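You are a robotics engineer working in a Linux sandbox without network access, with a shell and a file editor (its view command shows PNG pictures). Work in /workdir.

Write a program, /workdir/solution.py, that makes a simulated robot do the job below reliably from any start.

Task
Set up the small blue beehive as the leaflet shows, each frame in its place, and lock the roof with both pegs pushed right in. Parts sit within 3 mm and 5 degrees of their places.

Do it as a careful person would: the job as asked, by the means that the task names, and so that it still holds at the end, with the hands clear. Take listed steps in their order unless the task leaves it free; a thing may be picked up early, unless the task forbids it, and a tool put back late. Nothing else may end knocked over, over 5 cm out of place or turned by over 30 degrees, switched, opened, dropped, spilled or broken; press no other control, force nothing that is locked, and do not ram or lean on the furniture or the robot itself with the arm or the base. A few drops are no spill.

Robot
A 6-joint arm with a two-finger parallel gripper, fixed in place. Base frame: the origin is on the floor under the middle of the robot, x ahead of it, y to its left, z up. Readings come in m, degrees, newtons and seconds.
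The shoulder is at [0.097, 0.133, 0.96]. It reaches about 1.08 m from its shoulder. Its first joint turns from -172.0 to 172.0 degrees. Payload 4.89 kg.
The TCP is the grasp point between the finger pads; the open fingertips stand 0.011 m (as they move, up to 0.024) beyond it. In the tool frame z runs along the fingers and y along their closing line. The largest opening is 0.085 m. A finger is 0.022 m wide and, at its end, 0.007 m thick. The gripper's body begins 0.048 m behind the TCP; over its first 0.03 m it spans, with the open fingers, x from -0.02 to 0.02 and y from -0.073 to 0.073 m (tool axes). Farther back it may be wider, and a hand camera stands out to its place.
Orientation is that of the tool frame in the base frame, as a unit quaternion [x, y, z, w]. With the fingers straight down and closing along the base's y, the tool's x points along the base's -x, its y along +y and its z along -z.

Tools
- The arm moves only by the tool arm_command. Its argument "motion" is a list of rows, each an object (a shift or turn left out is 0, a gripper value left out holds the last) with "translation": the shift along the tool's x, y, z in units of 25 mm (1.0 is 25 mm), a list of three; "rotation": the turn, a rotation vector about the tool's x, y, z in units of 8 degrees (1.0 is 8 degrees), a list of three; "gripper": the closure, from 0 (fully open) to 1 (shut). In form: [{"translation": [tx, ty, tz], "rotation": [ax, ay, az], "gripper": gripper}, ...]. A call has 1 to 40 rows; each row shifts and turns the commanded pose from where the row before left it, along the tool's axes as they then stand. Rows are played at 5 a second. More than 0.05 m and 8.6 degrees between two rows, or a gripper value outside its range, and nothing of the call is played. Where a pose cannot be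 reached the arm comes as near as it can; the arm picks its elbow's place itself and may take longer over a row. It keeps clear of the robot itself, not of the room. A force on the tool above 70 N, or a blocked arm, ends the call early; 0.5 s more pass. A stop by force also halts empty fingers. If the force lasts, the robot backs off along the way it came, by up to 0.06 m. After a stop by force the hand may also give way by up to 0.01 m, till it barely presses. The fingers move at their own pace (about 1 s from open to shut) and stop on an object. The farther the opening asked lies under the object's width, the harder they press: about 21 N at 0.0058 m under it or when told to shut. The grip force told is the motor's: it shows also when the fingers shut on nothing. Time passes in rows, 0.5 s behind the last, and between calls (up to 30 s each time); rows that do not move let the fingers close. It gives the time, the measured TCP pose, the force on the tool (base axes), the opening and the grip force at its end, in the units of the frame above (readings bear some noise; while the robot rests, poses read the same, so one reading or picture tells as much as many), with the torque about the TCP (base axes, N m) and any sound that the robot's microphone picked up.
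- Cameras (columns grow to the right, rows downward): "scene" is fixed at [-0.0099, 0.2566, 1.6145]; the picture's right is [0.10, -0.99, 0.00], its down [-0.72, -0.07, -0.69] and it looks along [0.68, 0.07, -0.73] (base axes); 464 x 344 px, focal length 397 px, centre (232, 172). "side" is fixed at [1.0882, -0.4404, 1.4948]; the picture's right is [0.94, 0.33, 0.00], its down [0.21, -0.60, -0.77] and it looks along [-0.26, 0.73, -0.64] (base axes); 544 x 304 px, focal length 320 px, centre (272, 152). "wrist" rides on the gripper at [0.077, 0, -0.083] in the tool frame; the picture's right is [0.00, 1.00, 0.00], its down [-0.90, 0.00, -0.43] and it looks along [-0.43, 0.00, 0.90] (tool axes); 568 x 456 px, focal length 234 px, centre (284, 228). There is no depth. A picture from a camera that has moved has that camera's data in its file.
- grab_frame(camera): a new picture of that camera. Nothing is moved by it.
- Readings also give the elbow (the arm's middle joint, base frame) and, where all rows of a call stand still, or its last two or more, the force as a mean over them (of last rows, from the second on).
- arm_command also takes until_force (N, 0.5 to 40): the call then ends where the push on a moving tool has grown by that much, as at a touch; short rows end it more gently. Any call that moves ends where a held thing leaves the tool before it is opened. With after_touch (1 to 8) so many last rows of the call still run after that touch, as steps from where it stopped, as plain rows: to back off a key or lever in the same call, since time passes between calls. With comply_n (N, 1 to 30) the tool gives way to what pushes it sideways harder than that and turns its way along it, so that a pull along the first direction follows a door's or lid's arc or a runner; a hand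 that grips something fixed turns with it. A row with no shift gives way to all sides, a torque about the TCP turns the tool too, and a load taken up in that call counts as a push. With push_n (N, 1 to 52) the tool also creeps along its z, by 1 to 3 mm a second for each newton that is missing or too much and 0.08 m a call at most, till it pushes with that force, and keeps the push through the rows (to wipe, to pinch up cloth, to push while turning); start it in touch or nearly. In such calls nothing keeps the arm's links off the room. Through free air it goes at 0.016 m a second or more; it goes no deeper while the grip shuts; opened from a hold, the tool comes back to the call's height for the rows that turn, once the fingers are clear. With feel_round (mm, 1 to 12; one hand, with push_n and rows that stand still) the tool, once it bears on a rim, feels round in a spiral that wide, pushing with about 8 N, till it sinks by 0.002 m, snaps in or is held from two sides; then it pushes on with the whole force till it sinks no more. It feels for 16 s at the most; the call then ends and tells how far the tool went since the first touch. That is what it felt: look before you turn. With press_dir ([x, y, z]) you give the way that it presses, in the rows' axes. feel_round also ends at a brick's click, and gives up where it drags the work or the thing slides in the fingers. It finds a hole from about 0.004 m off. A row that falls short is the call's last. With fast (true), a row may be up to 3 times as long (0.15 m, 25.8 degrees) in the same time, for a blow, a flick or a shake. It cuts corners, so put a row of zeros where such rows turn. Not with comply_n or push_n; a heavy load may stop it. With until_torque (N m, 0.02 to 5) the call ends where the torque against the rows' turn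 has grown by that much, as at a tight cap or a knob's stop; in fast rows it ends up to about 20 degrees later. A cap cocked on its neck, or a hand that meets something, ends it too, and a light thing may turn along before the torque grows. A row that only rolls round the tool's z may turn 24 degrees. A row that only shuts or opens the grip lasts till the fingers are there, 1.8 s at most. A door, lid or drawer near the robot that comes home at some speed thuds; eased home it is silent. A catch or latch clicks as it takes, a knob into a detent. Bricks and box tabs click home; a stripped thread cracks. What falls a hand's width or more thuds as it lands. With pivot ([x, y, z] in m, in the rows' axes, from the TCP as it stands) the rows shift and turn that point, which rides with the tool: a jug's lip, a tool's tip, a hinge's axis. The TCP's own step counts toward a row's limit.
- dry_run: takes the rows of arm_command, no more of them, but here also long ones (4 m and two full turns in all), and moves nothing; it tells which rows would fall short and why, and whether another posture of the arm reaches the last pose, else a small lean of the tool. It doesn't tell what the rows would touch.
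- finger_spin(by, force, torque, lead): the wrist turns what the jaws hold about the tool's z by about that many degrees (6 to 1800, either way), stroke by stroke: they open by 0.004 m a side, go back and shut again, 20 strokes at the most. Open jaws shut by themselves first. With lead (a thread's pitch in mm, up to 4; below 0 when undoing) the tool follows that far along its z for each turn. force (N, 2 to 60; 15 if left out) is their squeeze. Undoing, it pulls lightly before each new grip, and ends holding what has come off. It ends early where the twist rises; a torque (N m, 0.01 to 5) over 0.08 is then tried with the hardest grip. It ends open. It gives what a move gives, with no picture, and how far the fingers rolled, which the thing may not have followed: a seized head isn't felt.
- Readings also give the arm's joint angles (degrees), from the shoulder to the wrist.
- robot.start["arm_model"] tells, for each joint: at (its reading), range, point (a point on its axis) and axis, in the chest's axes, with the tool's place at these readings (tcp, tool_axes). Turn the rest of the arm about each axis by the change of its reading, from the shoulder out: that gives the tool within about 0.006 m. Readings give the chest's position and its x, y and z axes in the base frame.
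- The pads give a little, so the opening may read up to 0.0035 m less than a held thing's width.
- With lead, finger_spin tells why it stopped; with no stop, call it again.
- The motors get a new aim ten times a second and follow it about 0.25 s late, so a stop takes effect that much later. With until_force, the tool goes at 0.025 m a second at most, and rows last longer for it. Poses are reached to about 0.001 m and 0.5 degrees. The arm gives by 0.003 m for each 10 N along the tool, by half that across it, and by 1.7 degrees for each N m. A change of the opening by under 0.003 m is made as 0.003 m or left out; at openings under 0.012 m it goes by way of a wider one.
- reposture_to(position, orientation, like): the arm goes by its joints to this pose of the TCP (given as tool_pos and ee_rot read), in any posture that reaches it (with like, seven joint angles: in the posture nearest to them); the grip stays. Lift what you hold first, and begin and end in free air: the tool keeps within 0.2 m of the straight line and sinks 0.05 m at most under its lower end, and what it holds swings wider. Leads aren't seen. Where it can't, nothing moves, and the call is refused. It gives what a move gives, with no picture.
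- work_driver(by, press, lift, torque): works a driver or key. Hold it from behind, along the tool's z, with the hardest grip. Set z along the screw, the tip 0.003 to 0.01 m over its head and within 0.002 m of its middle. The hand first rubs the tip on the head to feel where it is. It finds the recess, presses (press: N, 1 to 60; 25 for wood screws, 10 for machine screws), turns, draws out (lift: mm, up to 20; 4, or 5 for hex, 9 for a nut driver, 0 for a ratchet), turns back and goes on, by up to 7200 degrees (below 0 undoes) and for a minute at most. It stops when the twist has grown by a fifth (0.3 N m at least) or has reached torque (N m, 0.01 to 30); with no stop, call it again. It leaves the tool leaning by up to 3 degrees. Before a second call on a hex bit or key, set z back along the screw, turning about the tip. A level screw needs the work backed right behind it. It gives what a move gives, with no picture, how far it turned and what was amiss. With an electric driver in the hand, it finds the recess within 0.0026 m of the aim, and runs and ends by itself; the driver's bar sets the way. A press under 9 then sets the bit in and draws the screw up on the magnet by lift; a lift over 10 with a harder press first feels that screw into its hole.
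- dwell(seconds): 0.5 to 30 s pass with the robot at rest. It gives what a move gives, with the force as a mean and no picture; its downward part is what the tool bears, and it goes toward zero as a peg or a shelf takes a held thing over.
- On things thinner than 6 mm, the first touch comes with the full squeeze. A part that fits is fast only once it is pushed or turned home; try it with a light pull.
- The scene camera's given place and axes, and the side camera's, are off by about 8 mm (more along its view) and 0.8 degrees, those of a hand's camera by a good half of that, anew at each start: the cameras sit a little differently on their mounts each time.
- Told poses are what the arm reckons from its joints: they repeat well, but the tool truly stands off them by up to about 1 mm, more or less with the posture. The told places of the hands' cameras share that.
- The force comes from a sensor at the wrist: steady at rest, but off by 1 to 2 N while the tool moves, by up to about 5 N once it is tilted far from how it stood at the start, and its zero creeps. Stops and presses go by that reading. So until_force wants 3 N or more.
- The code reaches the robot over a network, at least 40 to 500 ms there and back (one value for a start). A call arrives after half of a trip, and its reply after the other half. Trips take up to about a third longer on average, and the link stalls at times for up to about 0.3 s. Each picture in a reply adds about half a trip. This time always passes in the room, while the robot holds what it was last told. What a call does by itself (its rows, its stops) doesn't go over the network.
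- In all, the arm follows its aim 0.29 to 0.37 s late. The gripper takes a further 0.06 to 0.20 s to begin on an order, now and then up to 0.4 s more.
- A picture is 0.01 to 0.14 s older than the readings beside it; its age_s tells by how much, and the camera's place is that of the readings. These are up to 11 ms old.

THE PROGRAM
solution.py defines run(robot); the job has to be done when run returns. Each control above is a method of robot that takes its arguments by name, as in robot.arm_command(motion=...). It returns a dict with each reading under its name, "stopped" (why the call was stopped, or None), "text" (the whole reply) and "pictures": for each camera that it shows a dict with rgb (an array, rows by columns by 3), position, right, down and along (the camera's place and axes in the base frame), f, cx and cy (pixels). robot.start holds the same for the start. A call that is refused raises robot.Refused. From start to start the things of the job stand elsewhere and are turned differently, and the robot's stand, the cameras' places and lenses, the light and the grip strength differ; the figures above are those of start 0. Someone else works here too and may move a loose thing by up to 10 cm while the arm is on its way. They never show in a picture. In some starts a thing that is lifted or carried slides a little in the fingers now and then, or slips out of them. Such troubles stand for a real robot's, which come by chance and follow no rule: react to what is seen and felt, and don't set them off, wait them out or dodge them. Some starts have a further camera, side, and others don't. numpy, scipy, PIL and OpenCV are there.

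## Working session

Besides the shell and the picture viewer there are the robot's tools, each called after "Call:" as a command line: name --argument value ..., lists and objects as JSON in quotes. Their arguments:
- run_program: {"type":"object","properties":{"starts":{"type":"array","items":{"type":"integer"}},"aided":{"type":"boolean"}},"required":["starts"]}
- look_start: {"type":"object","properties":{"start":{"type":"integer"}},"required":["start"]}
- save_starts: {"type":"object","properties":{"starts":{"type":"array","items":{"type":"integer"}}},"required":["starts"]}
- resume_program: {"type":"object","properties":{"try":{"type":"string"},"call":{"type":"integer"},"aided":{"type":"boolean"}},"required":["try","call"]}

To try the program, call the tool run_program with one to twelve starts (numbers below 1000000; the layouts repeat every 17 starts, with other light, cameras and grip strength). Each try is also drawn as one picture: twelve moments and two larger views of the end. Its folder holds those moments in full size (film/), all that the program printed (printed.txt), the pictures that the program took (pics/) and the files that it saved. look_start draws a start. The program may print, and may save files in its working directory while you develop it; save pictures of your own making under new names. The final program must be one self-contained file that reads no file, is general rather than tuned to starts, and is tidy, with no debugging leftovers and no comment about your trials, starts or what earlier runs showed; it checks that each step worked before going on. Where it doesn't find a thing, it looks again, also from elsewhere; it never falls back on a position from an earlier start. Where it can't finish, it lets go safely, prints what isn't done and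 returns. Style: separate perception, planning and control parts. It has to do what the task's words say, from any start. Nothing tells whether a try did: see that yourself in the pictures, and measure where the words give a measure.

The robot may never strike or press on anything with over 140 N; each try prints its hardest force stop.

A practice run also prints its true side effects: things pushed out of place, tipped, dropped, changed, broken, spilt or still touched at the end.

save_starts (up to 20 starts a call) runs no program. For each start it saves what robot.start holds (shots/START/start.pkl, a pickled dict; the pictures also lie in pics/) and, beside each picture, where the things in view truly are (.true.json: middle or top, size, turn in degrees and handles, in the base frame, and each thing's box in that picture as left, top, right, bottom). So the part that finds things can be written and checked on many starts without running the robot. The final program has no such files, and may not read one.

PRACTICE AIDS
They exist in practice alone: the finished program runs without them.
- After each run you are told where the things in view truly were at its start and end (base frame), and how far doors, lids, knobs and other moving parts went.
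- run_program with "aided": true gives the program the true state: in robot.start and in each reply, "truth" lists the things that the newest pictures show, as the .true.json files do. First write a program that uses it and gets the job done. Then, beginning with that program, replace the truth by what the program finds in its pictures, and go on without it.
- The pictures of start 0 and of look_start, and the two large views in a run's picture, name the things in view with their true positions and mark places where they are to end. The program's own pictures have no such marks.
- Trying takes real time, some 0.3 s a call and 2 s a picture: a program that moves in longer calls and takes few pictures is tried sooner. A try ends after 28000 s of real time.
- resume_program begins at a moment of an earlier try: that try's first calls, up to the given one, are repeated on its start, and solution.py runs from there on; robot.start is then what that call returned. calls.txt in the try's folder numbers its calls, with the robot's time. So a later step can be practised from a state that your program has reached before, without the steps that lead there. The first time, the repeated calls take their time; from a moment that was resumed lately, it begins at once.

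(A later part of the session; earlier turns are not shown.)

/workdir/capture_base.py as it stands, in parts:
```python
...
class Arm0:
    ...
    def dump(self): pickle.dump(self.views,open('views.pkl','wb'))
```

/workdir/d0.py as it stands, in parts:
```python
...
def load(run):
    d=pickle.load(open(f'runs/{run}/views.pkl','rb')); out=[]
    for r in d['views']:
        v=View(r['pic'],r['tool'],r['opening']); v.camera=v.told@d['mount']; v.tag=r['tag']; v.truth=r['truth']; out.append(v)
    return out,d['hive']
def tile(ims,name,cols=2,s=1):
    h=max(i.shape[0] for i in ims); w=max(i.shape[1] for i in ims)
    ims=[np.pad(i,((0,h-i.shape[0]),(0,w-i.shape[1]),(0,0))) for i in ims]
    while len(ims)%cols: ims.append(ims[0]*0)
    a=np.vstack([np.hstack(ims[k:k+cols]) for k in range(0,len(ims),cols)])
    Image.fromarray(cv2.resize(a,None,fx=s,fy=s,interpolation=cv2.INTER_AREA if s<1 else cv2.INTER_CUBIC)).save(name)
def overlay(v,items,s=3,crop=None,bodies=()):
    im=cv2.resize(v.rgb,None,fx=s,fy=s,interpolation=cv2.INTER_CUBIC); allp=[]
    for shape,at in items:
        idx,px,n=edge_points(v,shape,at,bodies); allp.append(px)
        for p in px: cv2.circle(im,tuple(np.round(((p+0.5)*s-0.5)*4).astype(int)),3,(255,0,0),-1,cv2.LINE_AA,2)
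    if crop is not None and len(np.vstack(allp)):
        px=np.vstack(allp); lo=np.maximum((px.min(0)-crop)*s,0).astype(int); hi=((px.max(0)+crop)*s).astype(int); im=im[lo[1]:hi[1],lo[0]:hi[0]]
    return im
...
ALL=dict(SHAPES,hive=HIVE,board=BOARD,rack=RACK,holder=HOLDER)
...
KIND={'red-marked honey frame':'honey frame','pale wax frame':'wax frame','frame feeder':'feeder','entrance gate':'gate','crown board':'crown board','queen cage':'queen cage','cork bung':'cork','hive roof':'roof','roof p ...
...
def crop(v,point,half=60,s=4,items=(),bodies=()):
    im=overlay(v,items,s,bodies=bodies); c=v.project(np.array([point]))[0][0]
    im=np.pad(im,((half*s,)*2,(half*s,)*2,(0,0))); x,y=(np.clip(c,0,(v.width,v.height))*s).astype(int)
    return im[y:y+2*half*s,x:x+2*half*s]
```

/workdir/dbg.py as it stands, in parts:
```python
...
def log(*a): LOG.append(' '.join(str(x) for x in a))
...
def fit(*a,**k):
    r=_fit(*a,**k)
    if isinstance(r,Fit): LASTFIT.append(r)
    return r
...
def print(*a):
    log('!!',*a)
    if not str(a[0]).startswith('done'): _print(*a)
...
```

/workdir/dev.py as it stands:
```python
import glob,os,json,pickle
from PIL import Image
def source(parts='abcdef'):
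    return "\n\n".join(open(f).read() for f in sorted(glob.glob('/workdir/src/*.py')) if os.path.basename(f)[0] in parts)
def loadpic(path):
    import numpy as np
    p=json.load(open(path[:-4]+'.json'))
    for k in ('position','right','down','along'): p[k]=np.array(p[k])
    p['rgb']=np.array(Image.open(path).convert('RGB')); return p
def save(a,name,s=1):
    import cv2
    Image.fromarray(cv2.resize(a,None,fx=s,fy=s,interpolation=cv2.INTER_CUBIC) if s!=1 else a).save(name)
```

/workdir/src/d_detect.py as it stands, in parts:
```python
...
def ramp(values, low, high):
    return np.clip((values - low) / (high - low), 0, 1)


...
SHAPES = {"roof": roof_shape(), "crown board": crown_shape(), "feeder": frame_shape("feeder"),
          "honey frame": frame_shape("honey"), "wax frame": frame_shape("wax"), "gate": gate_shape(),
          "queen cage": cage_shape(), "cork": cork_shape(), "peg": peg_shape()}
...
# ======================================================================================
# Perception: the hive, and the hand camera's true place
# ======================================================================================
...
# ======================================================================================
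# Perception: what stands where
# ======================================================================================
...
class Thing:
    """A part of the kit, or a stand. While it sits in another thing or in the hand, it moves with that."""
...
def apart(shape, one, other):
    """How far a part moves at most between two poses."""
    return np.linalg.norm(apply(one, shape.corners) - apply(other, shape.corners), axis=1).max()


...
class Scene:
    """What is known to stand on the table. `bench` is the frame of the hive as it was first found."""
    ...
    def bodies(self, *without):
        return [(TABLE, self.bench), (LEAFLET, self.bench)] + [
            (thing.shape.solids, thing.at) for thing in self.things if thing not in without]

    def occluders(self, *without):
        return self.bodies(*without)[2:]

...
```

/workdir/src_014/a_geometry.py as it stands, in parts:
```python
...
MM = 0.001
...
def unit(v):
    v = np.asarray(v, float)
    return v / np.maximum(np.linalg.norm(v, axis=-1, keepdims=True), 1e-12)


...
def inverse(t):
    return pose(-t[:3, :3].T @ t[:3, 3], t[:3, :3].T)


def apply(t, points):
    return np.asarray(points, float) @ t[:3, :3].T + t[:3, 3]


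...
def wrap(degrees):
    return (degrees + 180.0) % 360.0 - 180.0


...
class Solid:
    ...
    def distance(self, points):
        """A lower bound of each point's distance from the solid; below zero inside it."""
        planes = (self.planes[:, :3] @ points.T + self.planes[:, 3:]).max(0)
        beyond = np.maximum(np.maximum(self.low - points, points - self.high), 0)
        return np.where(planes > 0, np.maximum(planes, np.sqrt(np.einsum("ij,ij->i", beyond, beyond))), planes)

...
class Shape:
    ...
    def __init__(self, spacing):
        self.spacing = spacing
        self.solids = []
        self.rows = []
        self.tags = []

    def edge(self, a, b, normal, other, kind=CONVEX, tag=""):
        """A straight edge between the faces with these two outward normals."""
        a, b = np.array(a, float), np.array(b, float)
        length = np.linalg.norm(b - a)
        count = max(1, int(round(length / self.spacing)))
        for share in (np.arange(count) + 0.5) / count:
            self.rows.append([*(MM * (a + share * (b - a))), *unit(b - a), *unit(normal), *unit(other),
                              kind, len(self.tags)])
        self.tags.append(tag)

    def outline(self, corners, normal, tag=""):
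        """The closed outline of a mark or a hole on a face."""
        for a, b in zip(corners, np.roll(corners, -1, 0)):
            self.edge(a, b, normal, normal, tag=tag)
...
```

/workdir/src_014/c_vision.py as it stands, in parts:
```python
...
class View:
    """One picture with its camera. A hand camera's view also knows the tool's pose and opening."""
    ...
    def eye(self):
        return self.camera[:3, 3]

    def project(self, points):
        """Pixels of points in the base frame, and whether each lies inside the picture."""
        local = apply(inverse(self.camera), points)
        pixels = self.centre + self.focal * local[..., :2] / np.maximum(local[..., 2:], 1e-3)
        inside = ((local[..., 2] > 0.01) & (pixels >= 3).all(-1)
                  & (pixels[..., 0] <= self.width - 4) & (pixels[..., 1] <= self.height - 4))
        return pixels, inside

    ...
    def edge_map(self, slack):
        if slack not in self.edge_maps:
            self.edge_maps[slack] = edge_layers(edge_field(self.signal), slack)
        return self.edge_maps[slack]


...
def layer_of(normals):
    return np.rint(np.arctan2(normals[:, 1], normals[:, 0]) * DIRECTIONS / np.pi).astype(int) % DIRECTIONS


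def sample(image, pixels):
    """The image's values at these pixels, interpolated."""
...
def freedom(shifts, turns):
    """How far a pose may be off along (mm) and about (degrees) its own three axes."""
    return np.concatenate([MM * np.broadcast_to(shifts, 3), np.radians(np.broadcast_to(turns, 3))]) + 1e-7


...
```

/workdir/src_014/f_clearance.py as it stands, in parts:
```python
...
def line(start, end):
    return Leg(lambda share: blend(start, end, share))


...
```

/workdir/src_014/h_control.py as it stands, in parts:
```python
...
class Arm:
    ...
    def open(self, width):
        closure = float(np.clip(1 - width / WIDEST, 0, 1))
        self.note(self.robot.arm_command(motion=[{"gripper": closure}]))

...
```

View /workdir/start0/pics/000_scene.png

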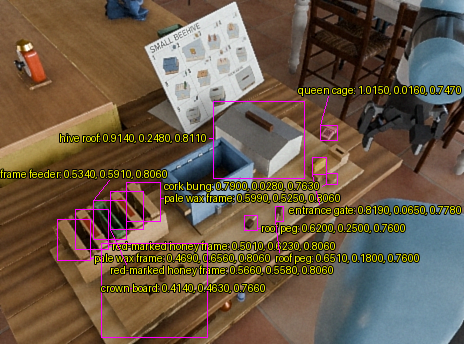

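```bash
cd /workdir; cat > k0.py <<'E'
from d0 import *
import re
def drops():
    out=[]
    for f in sorted(glob.glob('runs/01[67]_start*/log.txt')):
        run=f.split('/')[1]
        for l in open(f):
            m=re.match(r'DROP (.*) row \d+ of \d+ at (\S+) (\S+) \S+ views (\d+) (\d+)',l)
            if m: out.append((run,m[1],float(m[2]),float(m[3]),int(m[4]),int(m[5])))
    return out
if __name__=='__main__':
    import os; os.makedirs('drops',exist_ok=True)
    cache={}
    for n,(run,kind,x,y,a,b) in enumerate(drops()):
        if run not in cache: cache={run:pickle.load(open(f'runs/{run}/views.pkl','rb'))}
        d=cache[run]
        pickle.dump(dict(views=d['views'][a:b],hive=d['hive'],mount=d['mount'],kind=kind,near=(x,y),run=run),open(f'drops/{n}.pkl','wb'))
        H=d['hive']; seen={}
        for r in d['views'][a:b]:
            for o in r['truth'] or []:
                if KIND.get(o['name'])==kind: seen[tuple(o['centre'])]=o
        print(n,run,kind,(x,y),[( (apply(inverse(H),o['centre'])*1000).round().tolist(),round(wrap(o['yaw']+45)),o['tilt']) for o in seen.values()])
E
python k0.py
```

```text
0 016_start0 gate (278.0, -129.0) [([298.0, -141.0, 27.0], 0, 0)]
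1 016_start0 honey frame (-72.0, 0.0) [([-321.0, 30.0, 55.0], 0, 0), ([-72.0, -0.0, 68.0], 0, 0)]
2 016_start0 wax frame (-120.0, 20.0) [([-166.0, 28.0, 11.0], 4, 88), ([-367.0, 31.0, 55.0], 0, 0)]
3 016_start0 feeder (62.0, 3.0) [([59.0, 6.0, 125.0], 1, 85)]
4 016_start17 gate (148.0, -88.0) [([160.0, -91.0, 27.0], -1, 0)]
5 016_start17 honey frame (-105.0, 9.0) [([-322.0, 30.0, 55.0], 0, 0), ([-143.0, 48.0, 56.0], -13, 81)]
6 016_start17 feeder (-141.0, 38.0) [([-206.0, 29.0, 102.0], 0, 37)]
7 016_start17 crown board (-10.0, -3.0) [([-31.0, -11.0, 131.0], 0, 0)]
8 016_start17 roof (123.0, 38.0) [([408.0, 24.0, 53.0], 84, 143)]
9 016_start19 gate (-0.0, -72.0) [([-1.0, -72.0, 52.0], 0, 53)]
10 016_start19 honey frame (-72.0, -0.0) [([-322.0, 30.0, 55.0], 0, 0), ([-72.0, 0.0, 76.0], 2, 0)]
11 016_start19 wax frame (-143.0, 25.0) [([-179.0, 29.0, 55.0], 3, 0), ([-368.0, 31.0, 55.0], 0, 0)]
12 016_start19 feeder (-234.0, 34.0) [([-261.0, 28.0, 62.0], 0, 12), ([-252.0, 28.0, 61.0], 0, 7), ([-255.0, 29.0, 60.0], 0, 0)]
13 016_start19 crown board (-304.0, -126.0) [([-322.0, -151.0, 15.0], 2, 0)]
14 016_start19 roof (186.0, 52.0) [([205.0, 52.0, 60.0], -91, 0)]
15 016_start25 gate (-1.0, -73.0) [([-22.0, -122.0, 11.0], 1, 105)]
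16 016_start25 honey frame (-72.0, -1.0) [([-321.0, 32.0, 54.0], 0, 0), ([-95.0, 7.0, 158.0], 1, 0)]
17 016_start25 wax frame (-35.0, -1.0) [([-188.0, 30.0, 54.0], 3, 0), ([-36.0, 0.0, 67.0], 0, 0)]
18 016_start25 feeder (-22.0, 28.0) [([-95.0, 39.0, 158.0], 0, 0)]
19 016_start25 cork (91.0, -13.0) [([132.0, -45.0, 11.0], 27, 0)]
20 016_start25 queen cage (-17.0, 1.0) [([-66.0, -22.0, 129.0], -176, 86)]
21 016_start25 roof (307.0, 68.0) [([313.0, 68.0, 59.0], 97, 0)]
22 016_start28 gate (-1.0, -72.0) [([8.0, -123.0, 11.0], 51, 97)]
23 016_start28 honey frame (-72.0, -0.0) [([-320.0, 29.0, 54.0], 0, 0), ([-71.0, -1.0, 67.0], 0, 0)]
24 016_start28 wax frame (-95.0, 15.0) [([-151.0, 33.0, 40.0], 0, 34), ([-367.0, 29.0, 54.0], 0, 0)]
25 016_start28 feeder (-197.0, 37.0) [([-247.0, 33.0, 58.0], 0, 15)]
26 016_start28 cork (135.0, -37.0) [([218.0, -111.0, 11.0], 132, 180)]
27 016_start28 queen cage (294.0, -101.0) [([386.0, -68.0, 7.0], 63, 86)]
28 016_start28 roof (264.0, 35.0) [([267.0, 35.0, 67.0], -177, 6)]
29 016_start3 gate (-0.0, -72.0) [([-2.0, -72.0, 51.0], -1, 42)]
30 016_start3 honey frame (-105.0, 10.0) [([-321.0, 30.0, 54.0], 0, 0), ([-163.0, 33.0, 54.0], 0, 0)]
31 016_start3 wax frame (-133.0, 29.0) [([-190.0, 31.0, 54.0], 1, 0), ([-254.0, 24.0, 102.0], -1, 66)]
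32 016_start3 cork (160.0, -93.0) [([162.0, -93.0, 11.0], 146, 0)]
33 016_start3 queen cage (346.0, -166.0) [([448.0, -186.0, -5.0], -129, 86)]
34 016_start3 roof (289.0, 90.0) [([300.0, 93.0, 59.0], 132, 0)]
35 016_start6 gate (275.0, -129.0) [([299.0, -140.0, 26.0], 0, 0)]
36 016_start6 honey frame (-72.0, 0.0) [([-320.0, 30.0, 54.0], 0, 0), ([-71.0, -2.0, 67.0], 0, 0)]
37 016_start6 wax frame (-95.0, 17.0) [([-140.0, 33.0, 43.0], 1, 18), ([-367.0, 30.0, 54.0], 0, 0)]
38 016_start6 feeder (-8.0, 24.0) [([-89.0, 37.0, 158.0], 0, 0)]
39 016_start6 crown board (-284.0, -174.0) [([-303.0, -178.0, 14.0], 176, 0)]
40 016_start6 roof (257.0, 69.0) [([281.0, 67.0, 59.0], -113, 0)]
41 016_start7 gate (4.0, -73.0) [([156.0, -77.0, 27.0], 178, 180)]
42 016_start7 honey frame (-76.0, 1.0) [([-322.0, 31.0, 55.0], 0, 0), ([-143.0, 17.0, 45.0], 22, 9)]
43 016_start7 wax frame (-88.0, 17.0) [([-191.0, 30.0, 55.0], 0, 0), ([-141.0, 30.0, 129.0], -7, 2)]
44 016_start7 feeder (39.0, 11.0) [([-21.0, 10.0, 129.0], -14, 45)]
45 016_start7 crown board (-1.0, 1.0) [([-11.0, -1.0, 143.0], 1, 9)]
46 016_start7 roof (145.0, 67.0) [([391.0, 11.0, 57.0], -106, 151)]
```

```bash
cd /workdir; cat > k1.py <<'E'
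from d0 import *
import sys
def drop(n):
    d=pickle.load(open(f'drops/{n}.pkl','rb')); out=[]
    for r in d['views']:
        v=View(r['pic'],r['tool'],r['opening']); v.camera=v.told@d['mount']; v.truth=r['truth']; v.things=r['things']; out.append(v)
    d['vs']=out; H=d['hive']
    known=[(k,at) for k,at in out[0].things]
    seen={tuple(o['centre']):o for v in out for o in v.truth or [] if KIND.get(o['name'])==d['kind']}
    c=[o for o in seen.values() if not any(k==d['kind'] and np.linalg.norm(apply(at,ALL[k].middle)-o['centre'])<0.01 for k,at in known)]
    d['true']=min(c or seen.values(),key=lambda o:np.linalg.norm(apply(inverse(H),o['centre'])[:2]*1000-d['near']))
    return d
if __name__=='__main__':
    ims=[]
    for n in map(int,sys.argv[1:]):
        d=drop(n); c=np.array(d['true']['centre'])
        v=min(d['vs'],key=lambda v:np.linalg.norm(v.project(c[None])[0][0]-(284,180)))
        im=crop(v,c,80,2).copy(); cv2.putText(im,f"{n} {d['kind']}",(4,16),0,0.55,(255,255,0),2); ims.append(im)
    tile(ims,'v/a.png',4)
E
python k1.py 0 9 15 22 29 41 2 3 5 6 10 11; cp v/a.png v/b.png; python k1.py 12 16 18 24 25 30 31 37 42 43 44 45
```

```text
(no output)
```

View /workdir/v/b.png

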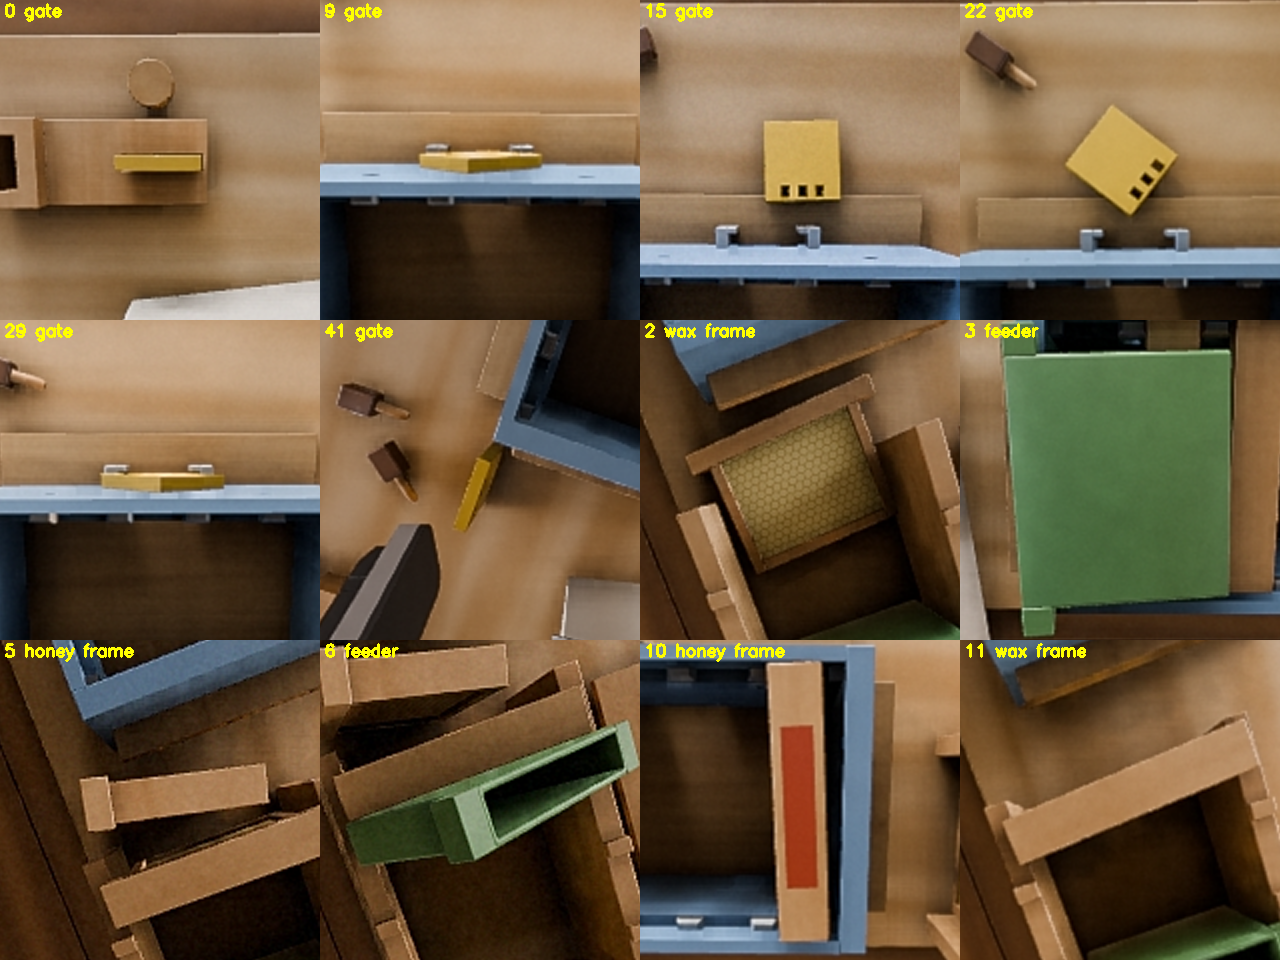

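View /workdir/v/a.png

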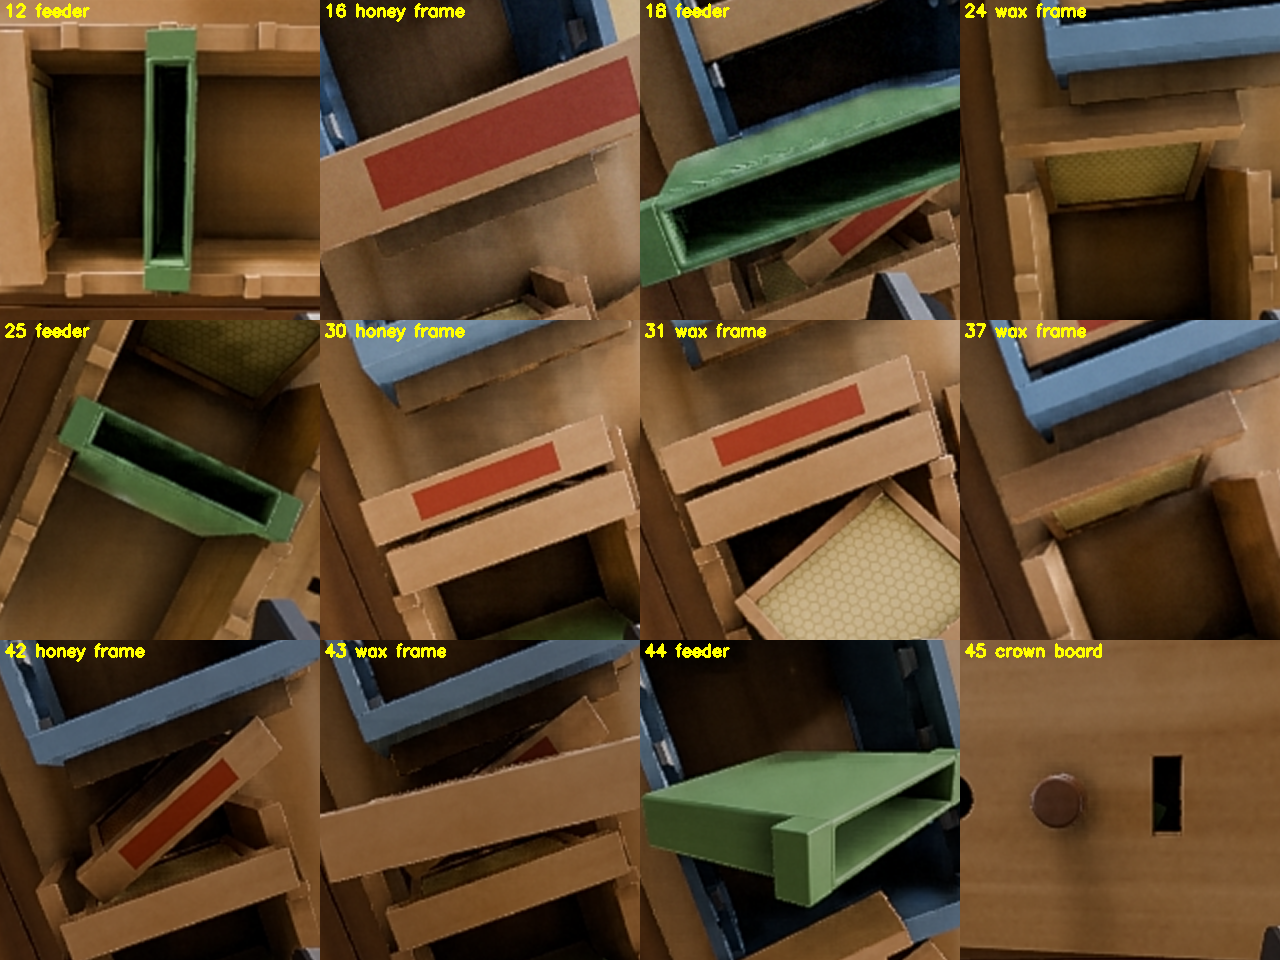

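```bash
cd /workdir; python -c "
import cv2,scipy,numpy; print(cv2.__version__,scipy.__version__,numpy.__version__, hasattr(cv2,'createLineSegmentDetector'))"; grep -h -A1 "shut 2[0-2]" runs/015_start17/log.txt | grep feel | cut -c1-150; grep -h -B3 -A3 "slipped" runs/01[45]_start*/log.txt | grep -E "slipped|recover|feel|follow" | cut -c1-170 | head -50; grep -h "not where\|not quite" runs/01[45]_start*/log.txt | sort | uniq -c
```

```text
4.12.0 1.16.1 2.3.5 True
   #61 feel True left=[-0.2 0.2 0.2 0.0 0.0 0.0] F=[ 0.7 -0.4 -2.5] M=[0.06 0.11 0.  ]
   #80 feel True left=[-0.2 0.1 0.1 0.0 0.0 0.0] F=[ 0.  -0.6 -2.4] M=[0.08 0.   0.01]
   #99 feel True left=[0.0 -0.0 0.3 0.0 0.0 0.0] F=[ 0.2 -0.1 -1.6] M=[ 0.01  0.04 -0.01]
   #118 feel True left=[0.1 -0.1 -0.3 0.1 0.1 -0.0] F=[ 0.1 -0.3 -1. ] M=[ 0.03  0.02 -0.01]
   #135 feel True left=[-0.1 -0.1 -0.3 0.0 0.0 0.0] F=[-0.4 -0.5 -1.5] M=[ 0.08 -0.06  0.  ]
   #154 feel True left=[1.1 -0.6 -0.4 -0.1 -0.0 0.0] F=[ 0.3 -0.4 -2.8] M=[0.03 0.02 0.  ]
   #221 feel True left=[-0.1 -0.1 -0.7 0.0 0.0 0.0] F=[-0.1  0.1 -3.7] M=[-0.03  0.    0.  ]
   #222 follow False left=[86.4 215.9 -19.7 -17.0 -0.3 -97.1]
!! roof on the hive: the roof slipped out
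   #96 feel True left=[-0.1 -0.2 0.0 0.0 0.0 0.0] F=[ 0.3 -0.4  0.1] M=[0.05 0.03 0.02]
   #97 follow False left=[24.8 45.0 79.1 -0.2 -0.0 0.4]
!! gate in its guides: the gate slipped out
   #94 feel False left=[0.6 -0.4 -0.1 0.0 0.0 0.0] F=[0.1 1.  0.2] M=[-0.14  0.02  0.01]
!! wax frame in slot 2: the wax frame slipped out
   recover held=wax frame tool [-184.4 28.2 125.3 0.3 0.0 0.2]
   #88 feel False left=[-0.4 0.4 -0.2 -0.0 0.1 0.0] F=[-0.3  0.1 -0.6] M=[-0.01 -0.05  0.  ]
!! honey frame in slot 4: the honey frame slipped out
   recover held=honey frame tool [-321.1 26.7 125.8 0.3 0.0 -0.1]
   #75 feel True left=[-0.6 0.6 -0.3 -0.2 -0.3 0.0] F=[ 0.1 -0.2  0.1] M=[0.01 0.01 0.02]
   #76 follow False left=[28.8 -355.1 5.7 -1.0 -0.5 -0.0]
!! honey frame in slot 4: the honey frame slipped out
   recover held=honey frame tool [-319.3 28.2 230.6 -0.9 -1.0 -0.0]
   #287 feel True left=[0.8 -0.4 0.6 0.0 0.0 0.0] F=[-1.7  0.5  1.2] M=[-0.11 -0.12  0.06]
   #288 follow False left=[-6.1 36.8 -19.1 -9.3 -3.0 -21.9]
!! right peg in: the peg slipped out
   recover held=peg tool [87.7 -171.8 86.2 21.3 -4.1 -23.5]
   #117 feel False left=[0.1 0.2 0.6 0.0 0.0 0.0] F=[0.9 0.  0.3] M=[ 0.    0.13 -0.02]
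!! wax frame in slot 3: the wax frame slipped out
   recover held=wax frame tool [-367.1 29.8 126.8 0.0 -0.0 -0.1]
      1 !! cork in the round hole: the cork is not where it was
      2 !! crown board on the hive: the crown board is not where it was
      6 !! gate in its guides: the gate is not where it was
      1 !! left peg in: the peg is not where it was
      2 !! right peg in: the peg is not where it was
```

```bash
cd /workdir; cat > k2.py <<'E'
from k1 import *
ims=[]
for n in (2,31,24,5):
    d=drop(n); c=np.array(d['true']['centre'])
    for v in d['vs'][:3]:
        ims.append(crop(v,c,70,3))
tile(ims,'v/a.png',3,0.8)
E
python k2.py
```

```text
(no output)
```

View /workdir/v/a.png

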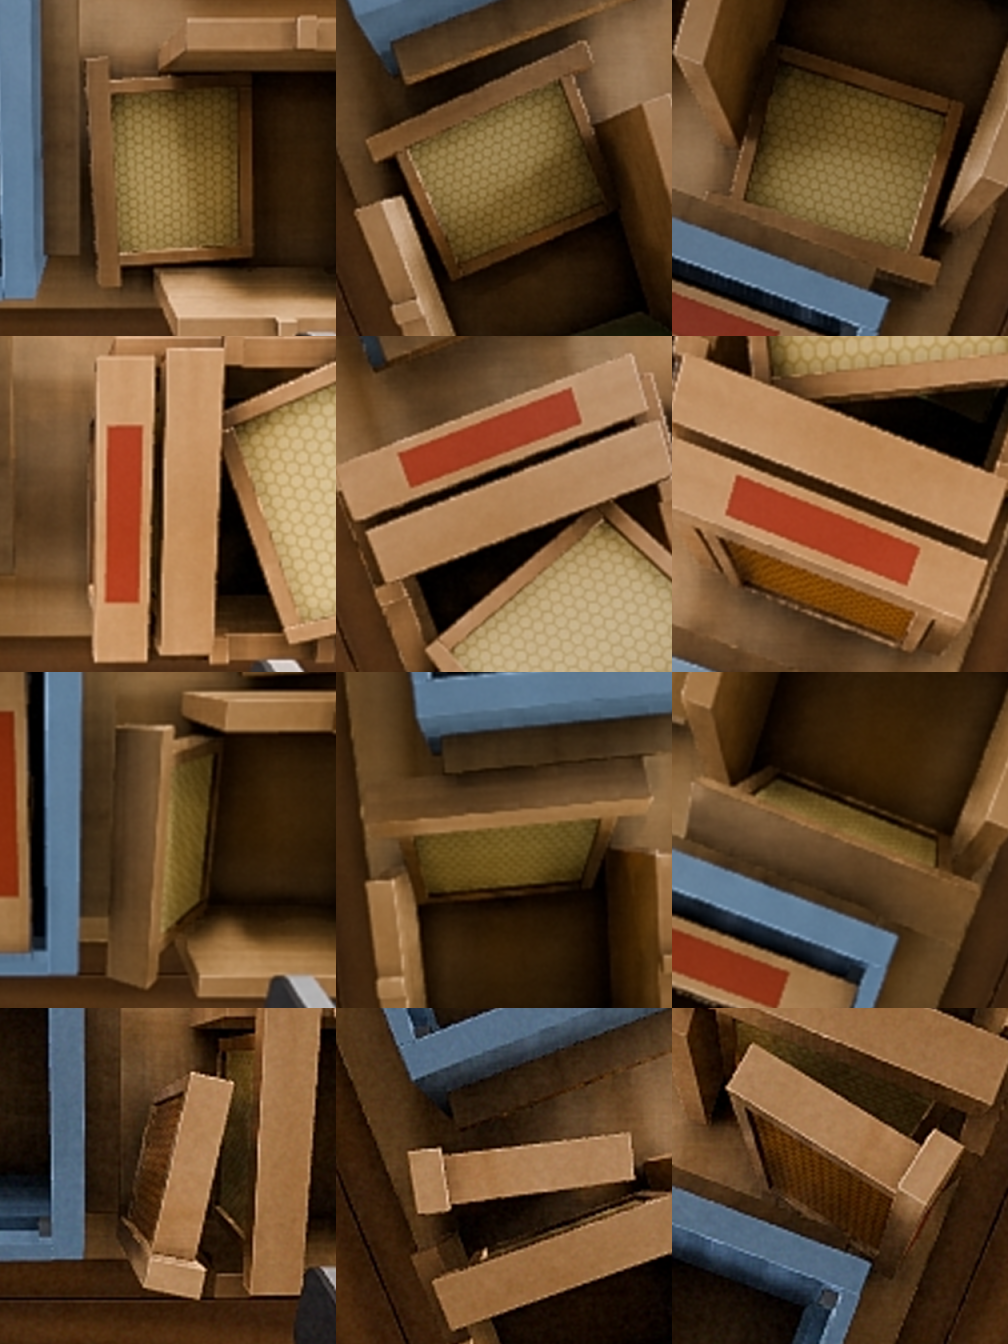

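```bash
cd /workdir; rm -rf src_015; cp -r src src_015; python - <<'E'
s=open('src/d_detect.py').read()
bar='# '+'='*86+'\n'
i=s.index(bar+"# Perception: the hive, and"); j=s.index(bar+"# Perception: what stands where")
open('src/d1_find.py','w').write(s[:i].rstrip()+'\n'); open('src/d3_hive.py','w').write(s[i:j].rstrip()+'\n'); open('src/d4_scene.py','w').write(s[j:])
import os; os.remove('src/d_detect.py')
E
cat > src/d2_fallen.py <<'E'
# ======================================================================================
# Perception: parts that have fallen and may lie in any way
# ======================================================================================

ANYHOW = freedom(10, 10)


def straight_edges(view):
    """The straight edges in a picture, each as the rays through its two ends."""
    detector, found = cv2.createLineSegmentDetector(), [np.zeros((0, 1, 4))]
    grey, red_green, yellow_blue = np.moveaxis(view.signal, 2, 0)
    for image in (90 * np.log1p(grey / 16), 128 + 200 * red_green / (grey + 30), 60 + 150 * yellow_blue / (grey + 30)):
        lines = detector.detect(np.clip(image, 0, 255).astype(np.uint8))[0]
        found += [] if lines is None else [lines]
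    ends = np.vstack(found).reshape(-1, 2, 2)
    ends = ends[(np.linalg.norm(ends[:, 0] - ends[:, 1], axis=1) > 9) & (sample(view.open_sight, ends.mean(1)) > 0.5)]
    flat = (ends - view.centre) / view.focal
    return unit(np.concatenate([flat, np.ones_like(flat[..., :1])], -1) @ view.camera[:3, :3].T)


def along_edges(ends, count):
    """Evenly spread points on each of many edges."""
    shares = ((np.arange(count) + 0.5) / count)[:, None]
    return ends[:, None, 0] * (1 - shares) + ends[:, None, 1] * shares


def edge_evidence(view, ends):
    """How clearly a view shows each of these edges in space, from 0 to 1."""
    pixels, inside = view.project(along_edges(ends, 7))
    run = pixels[:, -1] - pixels[:, 0]
    columns, rows = np.moveaxis(np.rint(pixels).astype(int) * inside[..., None], 2, 0)
    return (view.edge_map(0)[layer_of(run[:, ::-1] * (-1, 1))[:, None], rows, columns] * inside).mean(1) / 255


def space_edges(views, wanted):
    """Straight edges in space, as their ends, where `wanted` holds for their points; the clearest first.

    Any two edges in two pictures could be one in space; the other pictures tell which of them are.
    """
    rays = [straight_edges(view) for view in views]
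    found = []
    for k, view in enumerate(views):
        owners, guesses = [], []
        for other, other_rays in zip(views, rays):
            if other is view or not len(other_rays):
                continue
            normals = unit(np.cross(other_rays[:, 0], other_rays[:, 1]))
            with np.errstate(divide="ignore", invalid="ignore"):
                depths = (normals @ (other.eye - view.eye))[:, None] / np.einsum("iek,jk->ije", rays[k], normals)
            crossing = np.abs(unit(np.cross(rays[k][:, 0], rays[k][:, 1])) @ normals.T) < 0.985
            i, j = np.nonzero(crossing & ((depths > 0.08) & (depths < 0.6)).all(2))
            ends = view.eye + depths[i, j][..., None] * rays[k][i]
            run = unit(other_rays[j, 1] - other_rays[j, 0])
            seen, own = (np.sort(np.einsum("iek,ik->ie", sight, run)) for sight in (unit(ends - other.eye), other_rays[j]))
            shared = np.minimum(seen[:, 1], own[:, 1]) - np.maximum(seen[:, 0], own[:, 0])
            keep = shared > 0.45 * np.maximum(np.diff(seen), np.diff(own))[:, 0]
            owners.append(i[keep])
            guesses.append(ends[keep])
        owners, guesses = np.concatenate(owners), np.vstack(guesses)
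        scores = sum(np.square(edge_evidence(other, guesses)) for other in views if other is not view)
        order = np.argsort(-scores)
        best = order[np.unique(owners[order], return_index=True)[1]]
        best = best[(scores[best] > 0.6) & (wanted(along_edges(guesses[best], 5).reshape(-1, 3)).reshape(-1, 5).mean(1) > 0.7)]
        found += zip(scores[best] * np.sqrt(np.linalg.norm(guesses[best, 0] - guesses[best, 1], axis=1)), guesses[best])
    edges = []
    for _, ends in sorted(found, key=lambda pair: -pair[0]):
        if not any(off_edge(ends, other).max() < 2 * MM for other in edges):
            edges.append(ends)
    return np.array(edges).reshape(-1, 2, 3)


def off_edge(points, ends):
    """How far points are from a straight edge."""
    run = ends[1] - ends[0]
    share = np.clip((points - ends[0]) @ run / (run @ run), 0, 1)
    return np.linalg.norm(points - ends[0] - share[..., None] * run, axis=-1)


def corner_frames(edges, slack):
    """For each two edges that are square to each other: the frame that they span, and their ends in it.

    Its x runs along the first edge, its y along the second, and its z leads from the one to the other.
    """
    runs = unit(edges[:, 1] - edges[:, 0])
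    i, j = np.nonzero(np.abs(runs @ runs.T) < slack)
    z = unit(np.cross(runs[i], runs[j]))
    axes = np.stack([runs[i], np.cross(z, runs[i]), z], -1)
    first, second = ((edges[k] - edges[i, :1]) @ axes for k in (i, j))
    across = second[:, :, 0].mean(1)[:, None]
    frames = np.tile(np.eye(4), (len(i), 1, 1))
    frames[:, :3, :3], frames[:, :3, 3] = axes, edges[i, 0] + across * runs[i]
    return frames, np.column_stack([first[:, :, 0] - across, second[:, :, 1], second[:, :, 2].mean(1)]), i < j


def poses_from_edges(shape, edges, count):
    """Poses that lay the shape's straight edges on the most of these edges in space."""
    own = shape.straight
    own_frames, own_ends, _ = corner_frames(np.vstack([own, own[:, ::-1]]), 0.01)
    frames, ends, once = corner_frames(edges, 0.13)
    marks = along_edges(edges, 3)
    lengths = np.linalg.norm(edges[:, 1] - edges[:, 0], axis=1)
    runs = unit(edges[:, 1] - edges[:, 0])
    tree = cKDTree(np.hstack([shape.points, 15 * MM * np.abs(shape.tangents)]))
    guesses = []
    for frame, (x0, x1, y0, y1, z) in zip(frames[once], ends[once]):
        over = (own_ends - (x0, x1, y0, y1, z)) * (1, -1, 1, -1, 0)
        guesses.append(frame @ np.linalg.inv(own_frames[(over.max(1) < 4 * MM) & (np.abs(own_ends[:, 4] - z) < 2 * MM)]))
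    guesses = np.vstack([np.zeros((0, 4, 4)), *guesses])
    scores = np.zeros(len(guesses))
    for mark, run, length in zip(marks, runs, lengths):
        near = np.flatnonzero(np.linalg.norm(guesses[:, :3, :3] @ shape.middle + guesses[:, :3, 3] - mark[1], axis=1) < shape.radius)
        axes = guesses[near, :3, :3]
        local = (mark - guesses[near, None, :3, 3]) @ axes
        way = np.broadcast_to(15 * MM * np.abs(run @ axes)[:, None], local.shape)
        off = tree.query(np.concatenate([local, way], -1), distance_upper_bound=6 * MM)[0]
        scores[near] += length * ramp(off, 5 * MM, 1.5 * MM).mean(1)
    poses = []
    for guess in guesses[np.argsort(-scores)[:3000]]:
        if len(poses) < count and all(apart(shape, guess, other) > 5 * MM for other in poses):
            poses.append(guess)
    return poses
E
python - <<'E'
s=open('/workdir/src/a_geometry.py').read()
s=s.replace('''        self.rows = []
        self.tags = []
''','''        self.rows = []
        self.tags = []
        self.straight = np.zeros((0, 2, 3))
''')
s=s.replace('''                              kind, len(self.tags)])
        self.tags.append(tag)

    def outline''','''                              kind, len(self.tags)])
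        self.tags.append(tag)
        if kind == self.CONVEX and length > 10:
            self.straight = np.vstack([self.straight, [[MM * a, MM * b]]])

    def outline''')
open('/workdir/src/a_geometry.py','w').write(s)
E
cat > k3.py <<'E'
from k1 import *
from multiprocessing import Pool
def scene_of(d):
    sc=Scene(d['hive']); sc.things=[Thing(k,ALL[k],at) for k,at in d['vs'][0].things]; sc.hive=sc.things[0]; return sc
def wanted_for(sc,near,r=0.2):
    def wanted(p):
        out=(np.linalg.norm((p-near)[:,:2],axis=1)<r)&(p[:,2]<sc.bench[2,3]+0.23)
        for solids,at in sc.bodies():
            l=apply(inverse(at),p)
            for s in solids: out&=s.distance(l)>2*MM
        return out
    return wanted
def job(n):
    d=drop(n); sc=scene_of(d); t=time.time(); vs=d['vs']; kind=d['kind']; c=np.array(d['true']['centre'])
    near=apply(d['hive'],(*(np.array(d['near'])*MM),0.05))
    e=space_edges(vs,wanted_for(sc,near)); t1=time.time()-t
    shape=SHAPES[kind]; ps=poses_from_edges(shape,e[:70],12) if len(shape.straight) and len(e)>1 else []; t2=time.time()-t
    fits=[fit(shape,vs,p,ANYHOW,(5,4,3,2,1.5,1.5),sc.occluders()) for p in ps]
    txt=f'{n} {kind} edges {len(e)} t {t1:.1f} {t2:.1f} {time.time()-t:.1f} '
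    order=sorted(range(len(fits)),key=lambda k:-fits[k].evidence)
    for k in order[:3]:
        f=fits[k]; txt+=f'| #{k} {f.support:.2f}/{f.count} err {np.linalg.norm(apply(f.at,shape.middle)-c)*1000:.0f} tilt {np.degrees(np.arccos(f.at[2,2])):.0f}({d["true"]["tilt"]})'
    v=min(vs,key=lambda v:np.linalg.norm(v.project(c[None])[0][0]-(284,180)))
    im=overlay(v,[(shape,fits[order[0]].at)] if fits else [],2,bodies=sc.occluders())
    for a in e[:70]:
        p=v.project(a)[0]*2+0.5; cv2.line(im,tuple(p[0].astype(int)),tuple(p[1].astype(int)),(0,255,255),1)
    im=np.pad(im,((160,160),(160,160),(0,0))); x,y=(np.clip(v.project(c[None])[0][0],0,(568,456))*2).astype(int); im=im[y:y+320,x:x+320].copy(); cv2.putText(im,f"{n}",(4,16),0,0.55,(255,255,0),2)
    return txt,im
if __name__=='__main__':
    with Pool(2) as p: r=p.map(job,list(map(int,sys.argv[1:])),1)
    print('\n'.join(t for t,_ in r)); tile([i for _,i in r],'v/a.png',4)
E
OMP_NUM_THREADS=1 python k3.py 0 9 15 22 29 41 2 3 5 6 10 11
```

```text
0 gate edges 290 t 1.4 1.4 1.4 
9 gate edges 398 t 1.9 1.9 1.9 
15 gate edges 421 t 2.0 2.0 2.6 | #1 0.87/694 err 1 tilt 103(105)| #10 0.87/694 err 1 tilt 103(105)| #11 0.87/694 err 1 tilt 103(105)
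22 gate edges 429 t 2.0 2.0 2.6 | #10 0.91/724 err 1 tilt 95(97)| #11 0.91/724 err 1 tilt 95(97)| #2 0.91/727 err 1 tilt 95(97)
29 gate edges 280 t 1.1 1.1 1.1 
41 gate edges 414 t 1.9 1.9 2.3 | #4 0.93/621 err 1 tilt 180(180)| #5 0.93/621 err 1 tilt 180(180)| #2 0.91/622 err 2 tilt 0(180)
2 wax frame edges 601 t 3.6 3.7 4.3 | #0 0.91/696 err 1 tilt 88(88)| #1 0.91/696 err 1 tilt 88(88)| #2 0.91/696 err 1 tilt 88(88)
3 feeder edges 482 t 2.5 2.5 3.2 | #10 0.92/604 err 2 tilt 85(85)| #11 0.92/604 err 2 tilt 85(85)| #0 0.92/605 err 2 tilt 85(85)
5 honey frame edges 611 t 3.6 3.7 4.3 | #0 0.86/780 err 2 tilt 81(81)| #1 0.86/780 err 2 tilt 81(81)| #6 0.86/780 err 2 tilt 81(81)
6 feeder edges 696 t 4.5 4.6 5.2 | #0 0.96/516 err 2 tilt 37(37)| #1 0.96/516 err 2 tilt 37(37)| #2 0.79/504 err 2 tilt 142(37)
10 honey frame edges 422 t 2.2 2.3 3.0 | #10 0.86/800 err 1 tilt 2(0)| #11 0.86/800 err 1 tilt 2(0)| #2 0.86/800 err 1 tilt 2(0)
11 wax frame edges 536 t 3.0 3.0 3.7 | #4 0.91/724 err 1 tilt 1(0)| #5 0.91/724 err 1 tilt 1(0)| #2 0.91/723 err 1 tilt 1(0)
```

View /workdir/v/a.png

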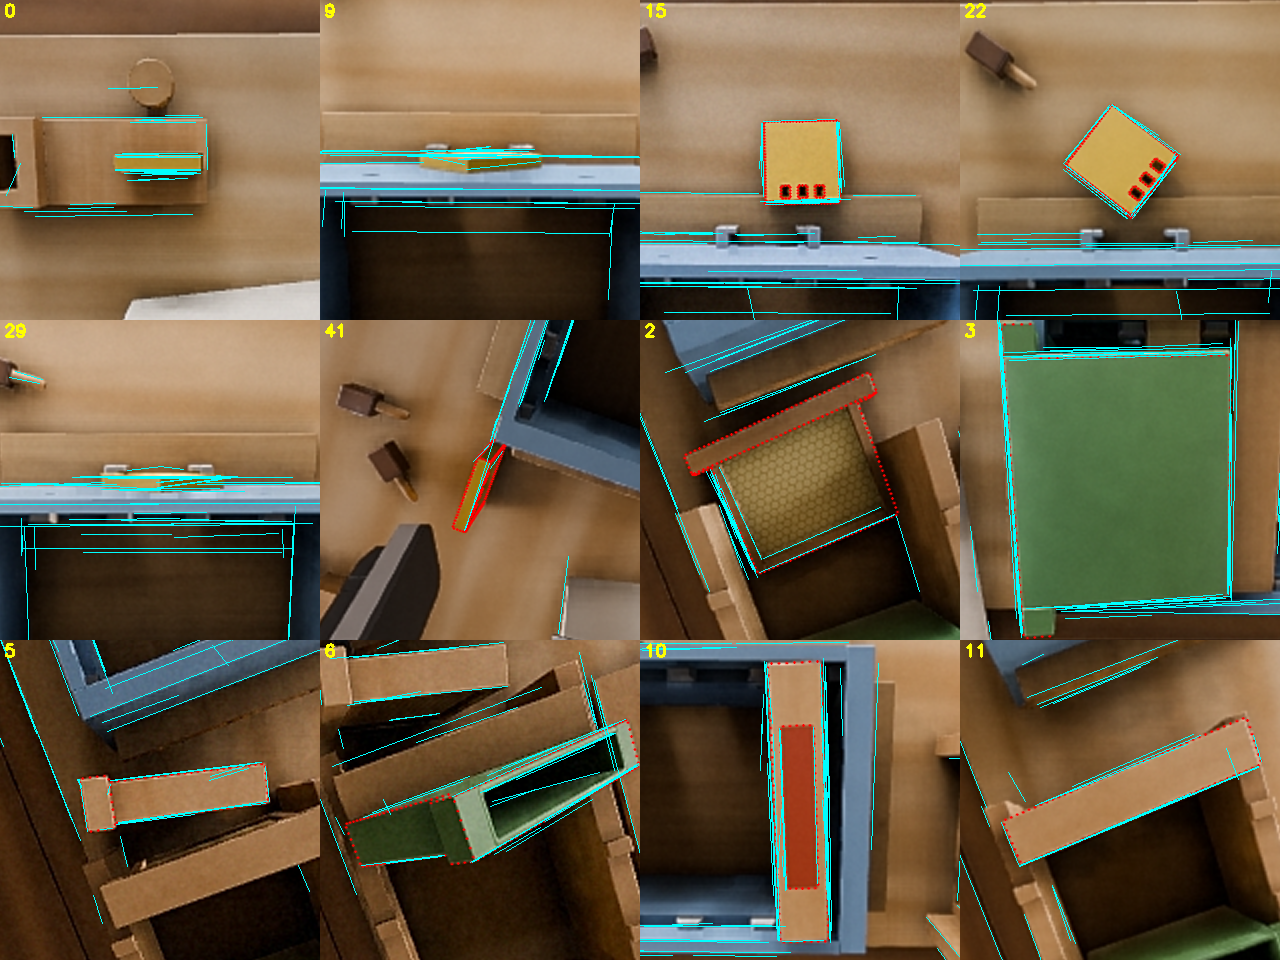

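```bash
cd /workdir; cat > k4.py <<'E'
from k3 import *
# measure the inner edges of the frames
res={}
for n in (2,31,24,5,37,30):
    d=drop(n); sc=scene_of(d); vs=d['vs']; kind=d['kind']; shape=SHAPES[kind]
    near=apply(d['hive'],(*(np.array(d['near'])*MM),0.05))
    e=space_edges(vs,wanted_for(sc,near)); ps=poses_from_edges(shape,e[:70],8)
    f=max((fit(shape,vs,p,ANYHOW,(5,4,3,2,1.5,1.5),sc.occluders()) for p in ps),key=lambda f:f.evidence)
    print(n,kind,f.support,f.count)
    l=apply(inverse(f.at),e.reshape(-1,3)).reshape(-1,2,3)*1000
    for a in l:
        m=a.mean(0); r=np.abs(a[1]-a[0])
        if abs(m[0])<13 and abs(m[1])<46 and -83<m[2]<-10 and r.max()>30 and np.sort(r)[1]<2.5: print('   ','xyz'[r.argmax()],m.round(1),r.max().round())
E
OMP_NUM_THREADS=1 python k4.py
```

```text
2 wax frame 0.9094827586206896 696
    z [ -4.5  42.9 -47.1] 62.0
31 wax frame 0.4015384615384615 650
    z [  7.5  44.  -69.1] 74.0
24 wax frame 0.4066225165562914 755
5 honey frame 0.8641025641025641 780
    y [ -9.5   5.1 -78.2] 68.0
    z [ -9.5  45.  -43.3] 59.0
    z [ 10.2  44.2 -31.8] 37.0
    y [ -7.9  -0.1 -80.2] 81.0
    y [ -7.5   5.6 -13.6] 67.0
    y [ -7.4  -7.5 -13. ] 72.0
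    y [ -7.2 -11.9 -13.7] 78.0
37 wax frame 0.42406015037593986 665
    y [-11.7  17.2 -11.3] 123.0
    y [  4.1   5.4 -26.5] 31.0
30 honey frame 0.8860369609856262 974
    y [  7.   -0.5 -22.6] 82.0
    y [  6.8   0.4 -77.2] 82.0
    y [  6.8   0.3 -79. ] 82.0
    z [  7.7 -42.2 -54. ] 62.0
    y [ 12.4  -4.3 -43.4] 73.0
    y [ 12.4 -13.  -45.1] 69.0
    z [  6.1  41.5 -67.9] 40.0
    z [  3.7 -35.6 -64.8] 52.0
```

```bash
cd /workdir; OMP_NUM_THREADS=1 python k3.py 12 16 18 24 25 30 31 37 42 43 44 45 20 27 33 7 | cut -c1-130
```

```text
12 feeder edges 520 t 2.8 2.8 2.9 | #0 0.31/507 err 31 tilt 92(7)| #1 0.31/507 err 31 tilt 92(7)
16 honey frame edges 438 t 2.1 2.2 2.8 | #6 0.66/902 err 8 tilt 1(0)| #7 0.66/902 err 8 tilt 1(0)| #1 0.64/905 err 8 tilt 0(0)
18 feeder edges 514 t 2.5 2.6 3.1 | #2 0.75/502 err 1 tilt 0(0)| #3 0.75/502 err 1 tilt 0(0)| #6 0.68/444 err 109 tilt 171(0)
24 wax frame edges 549 t 2.8 2.9 3.5 | #10 0.43/742 err 153 tilt 86(34)| #11 0.43/742 err 153 tilt 86(34)| #4 0.41/755 err 160 til
25 feeder edges 601 t 3.3 3.3 3.9 | #2 0.78/496 err 1 tilt 15(15)| #3 0.78/496 err 1 tilt 15(15)| #6 0.77/504 err 1 tilt 15(15)
30 honey frame edges 421 t 1.9 2.0 2.6 | #0 0.89/974 err 1 tilt 1(0)| #1 0.89/974 err 1 tilt 1(0)| #2 0.89/974 err 1 tilt 1(0)
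31 wax frame edges 451 t 2.1 2.1 2.4 | #0 0.40/650 err 51 tilt 85(0)| #1 0.40/650 err 51 tilt 85(0)| #2 0.39/699 err 59 tilt 82(0)
37 wax frame edges 523 t 2.7 2.7 3.3 | #6 0.42/665 err 121 tilt 84(18)| #7 0.42/666 err 121 tilt 84(18)| #2 0.40/710 err 118 tilt 
42 honey frame edges 465 t 2.2 2.3 2.9 | #4 0.85/922 err 2 tilt 9(9)| #5 0.85/922 err 2 tilt 9(9)| #0 0.84/933 err 2 tilt 8(9)
43 wax frame edges 553 t 2.9 2.9 3.5 | #0 0.82/699 err 2 tilt 2(2)| #1 0.82/699 err 2 tilt 2(2)| #2 0.63/693 err 3 tilt 2(2)
44 feeder edges 484 t 2.3 2.4 2.9 | #0 0.97/687 err 1 tilt 45(45)| #1 0.97/687 err 1 tilt 45(45)| #4 0.97/687 err 1 tilt 45(45)
45 crown board edges 335 t 1.3 1.3 1.8 | #10 0.87/1272 err 2 tilt 9(9)| #1 0.86/1272 err 2 tilt 9(9)| #7 0.66/1227 err 2 tilt 9(9)
20 queen cage edges 313 t 1.1 1.2 1.7 | #8 0.86/523 err 0 tilt 83(86)| #9 0.86/523 err 0 tilt 83(86)| #0 0.86/519 err 0 tilt 83(86
27 queen cage edges 388 t 1.6 1.7 2.1 | #10 0.92/555 err 1 tilt 82(86)| #11 0.92/554 err 1 tilt 82(86)| #0 0.92/522 err 1 tilt 83(
33 queen cage edges 250 t 0.9 1.0 1.4 | #8 0.87/587 err 1 tilt 83(86)| #9 0.87/587 err 1 tilt 83(86)| #2 0.87/587 err 1 tilt 83(86
7 crown board edges 408 t 1.7 1.7 2.2 | #10 0.89/1286 err 1 tilt 0(0)| #0 0.89/1286 err 1 tilt 0(0)| #3 0.88/1285 err 1 tilt 0(0)
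```

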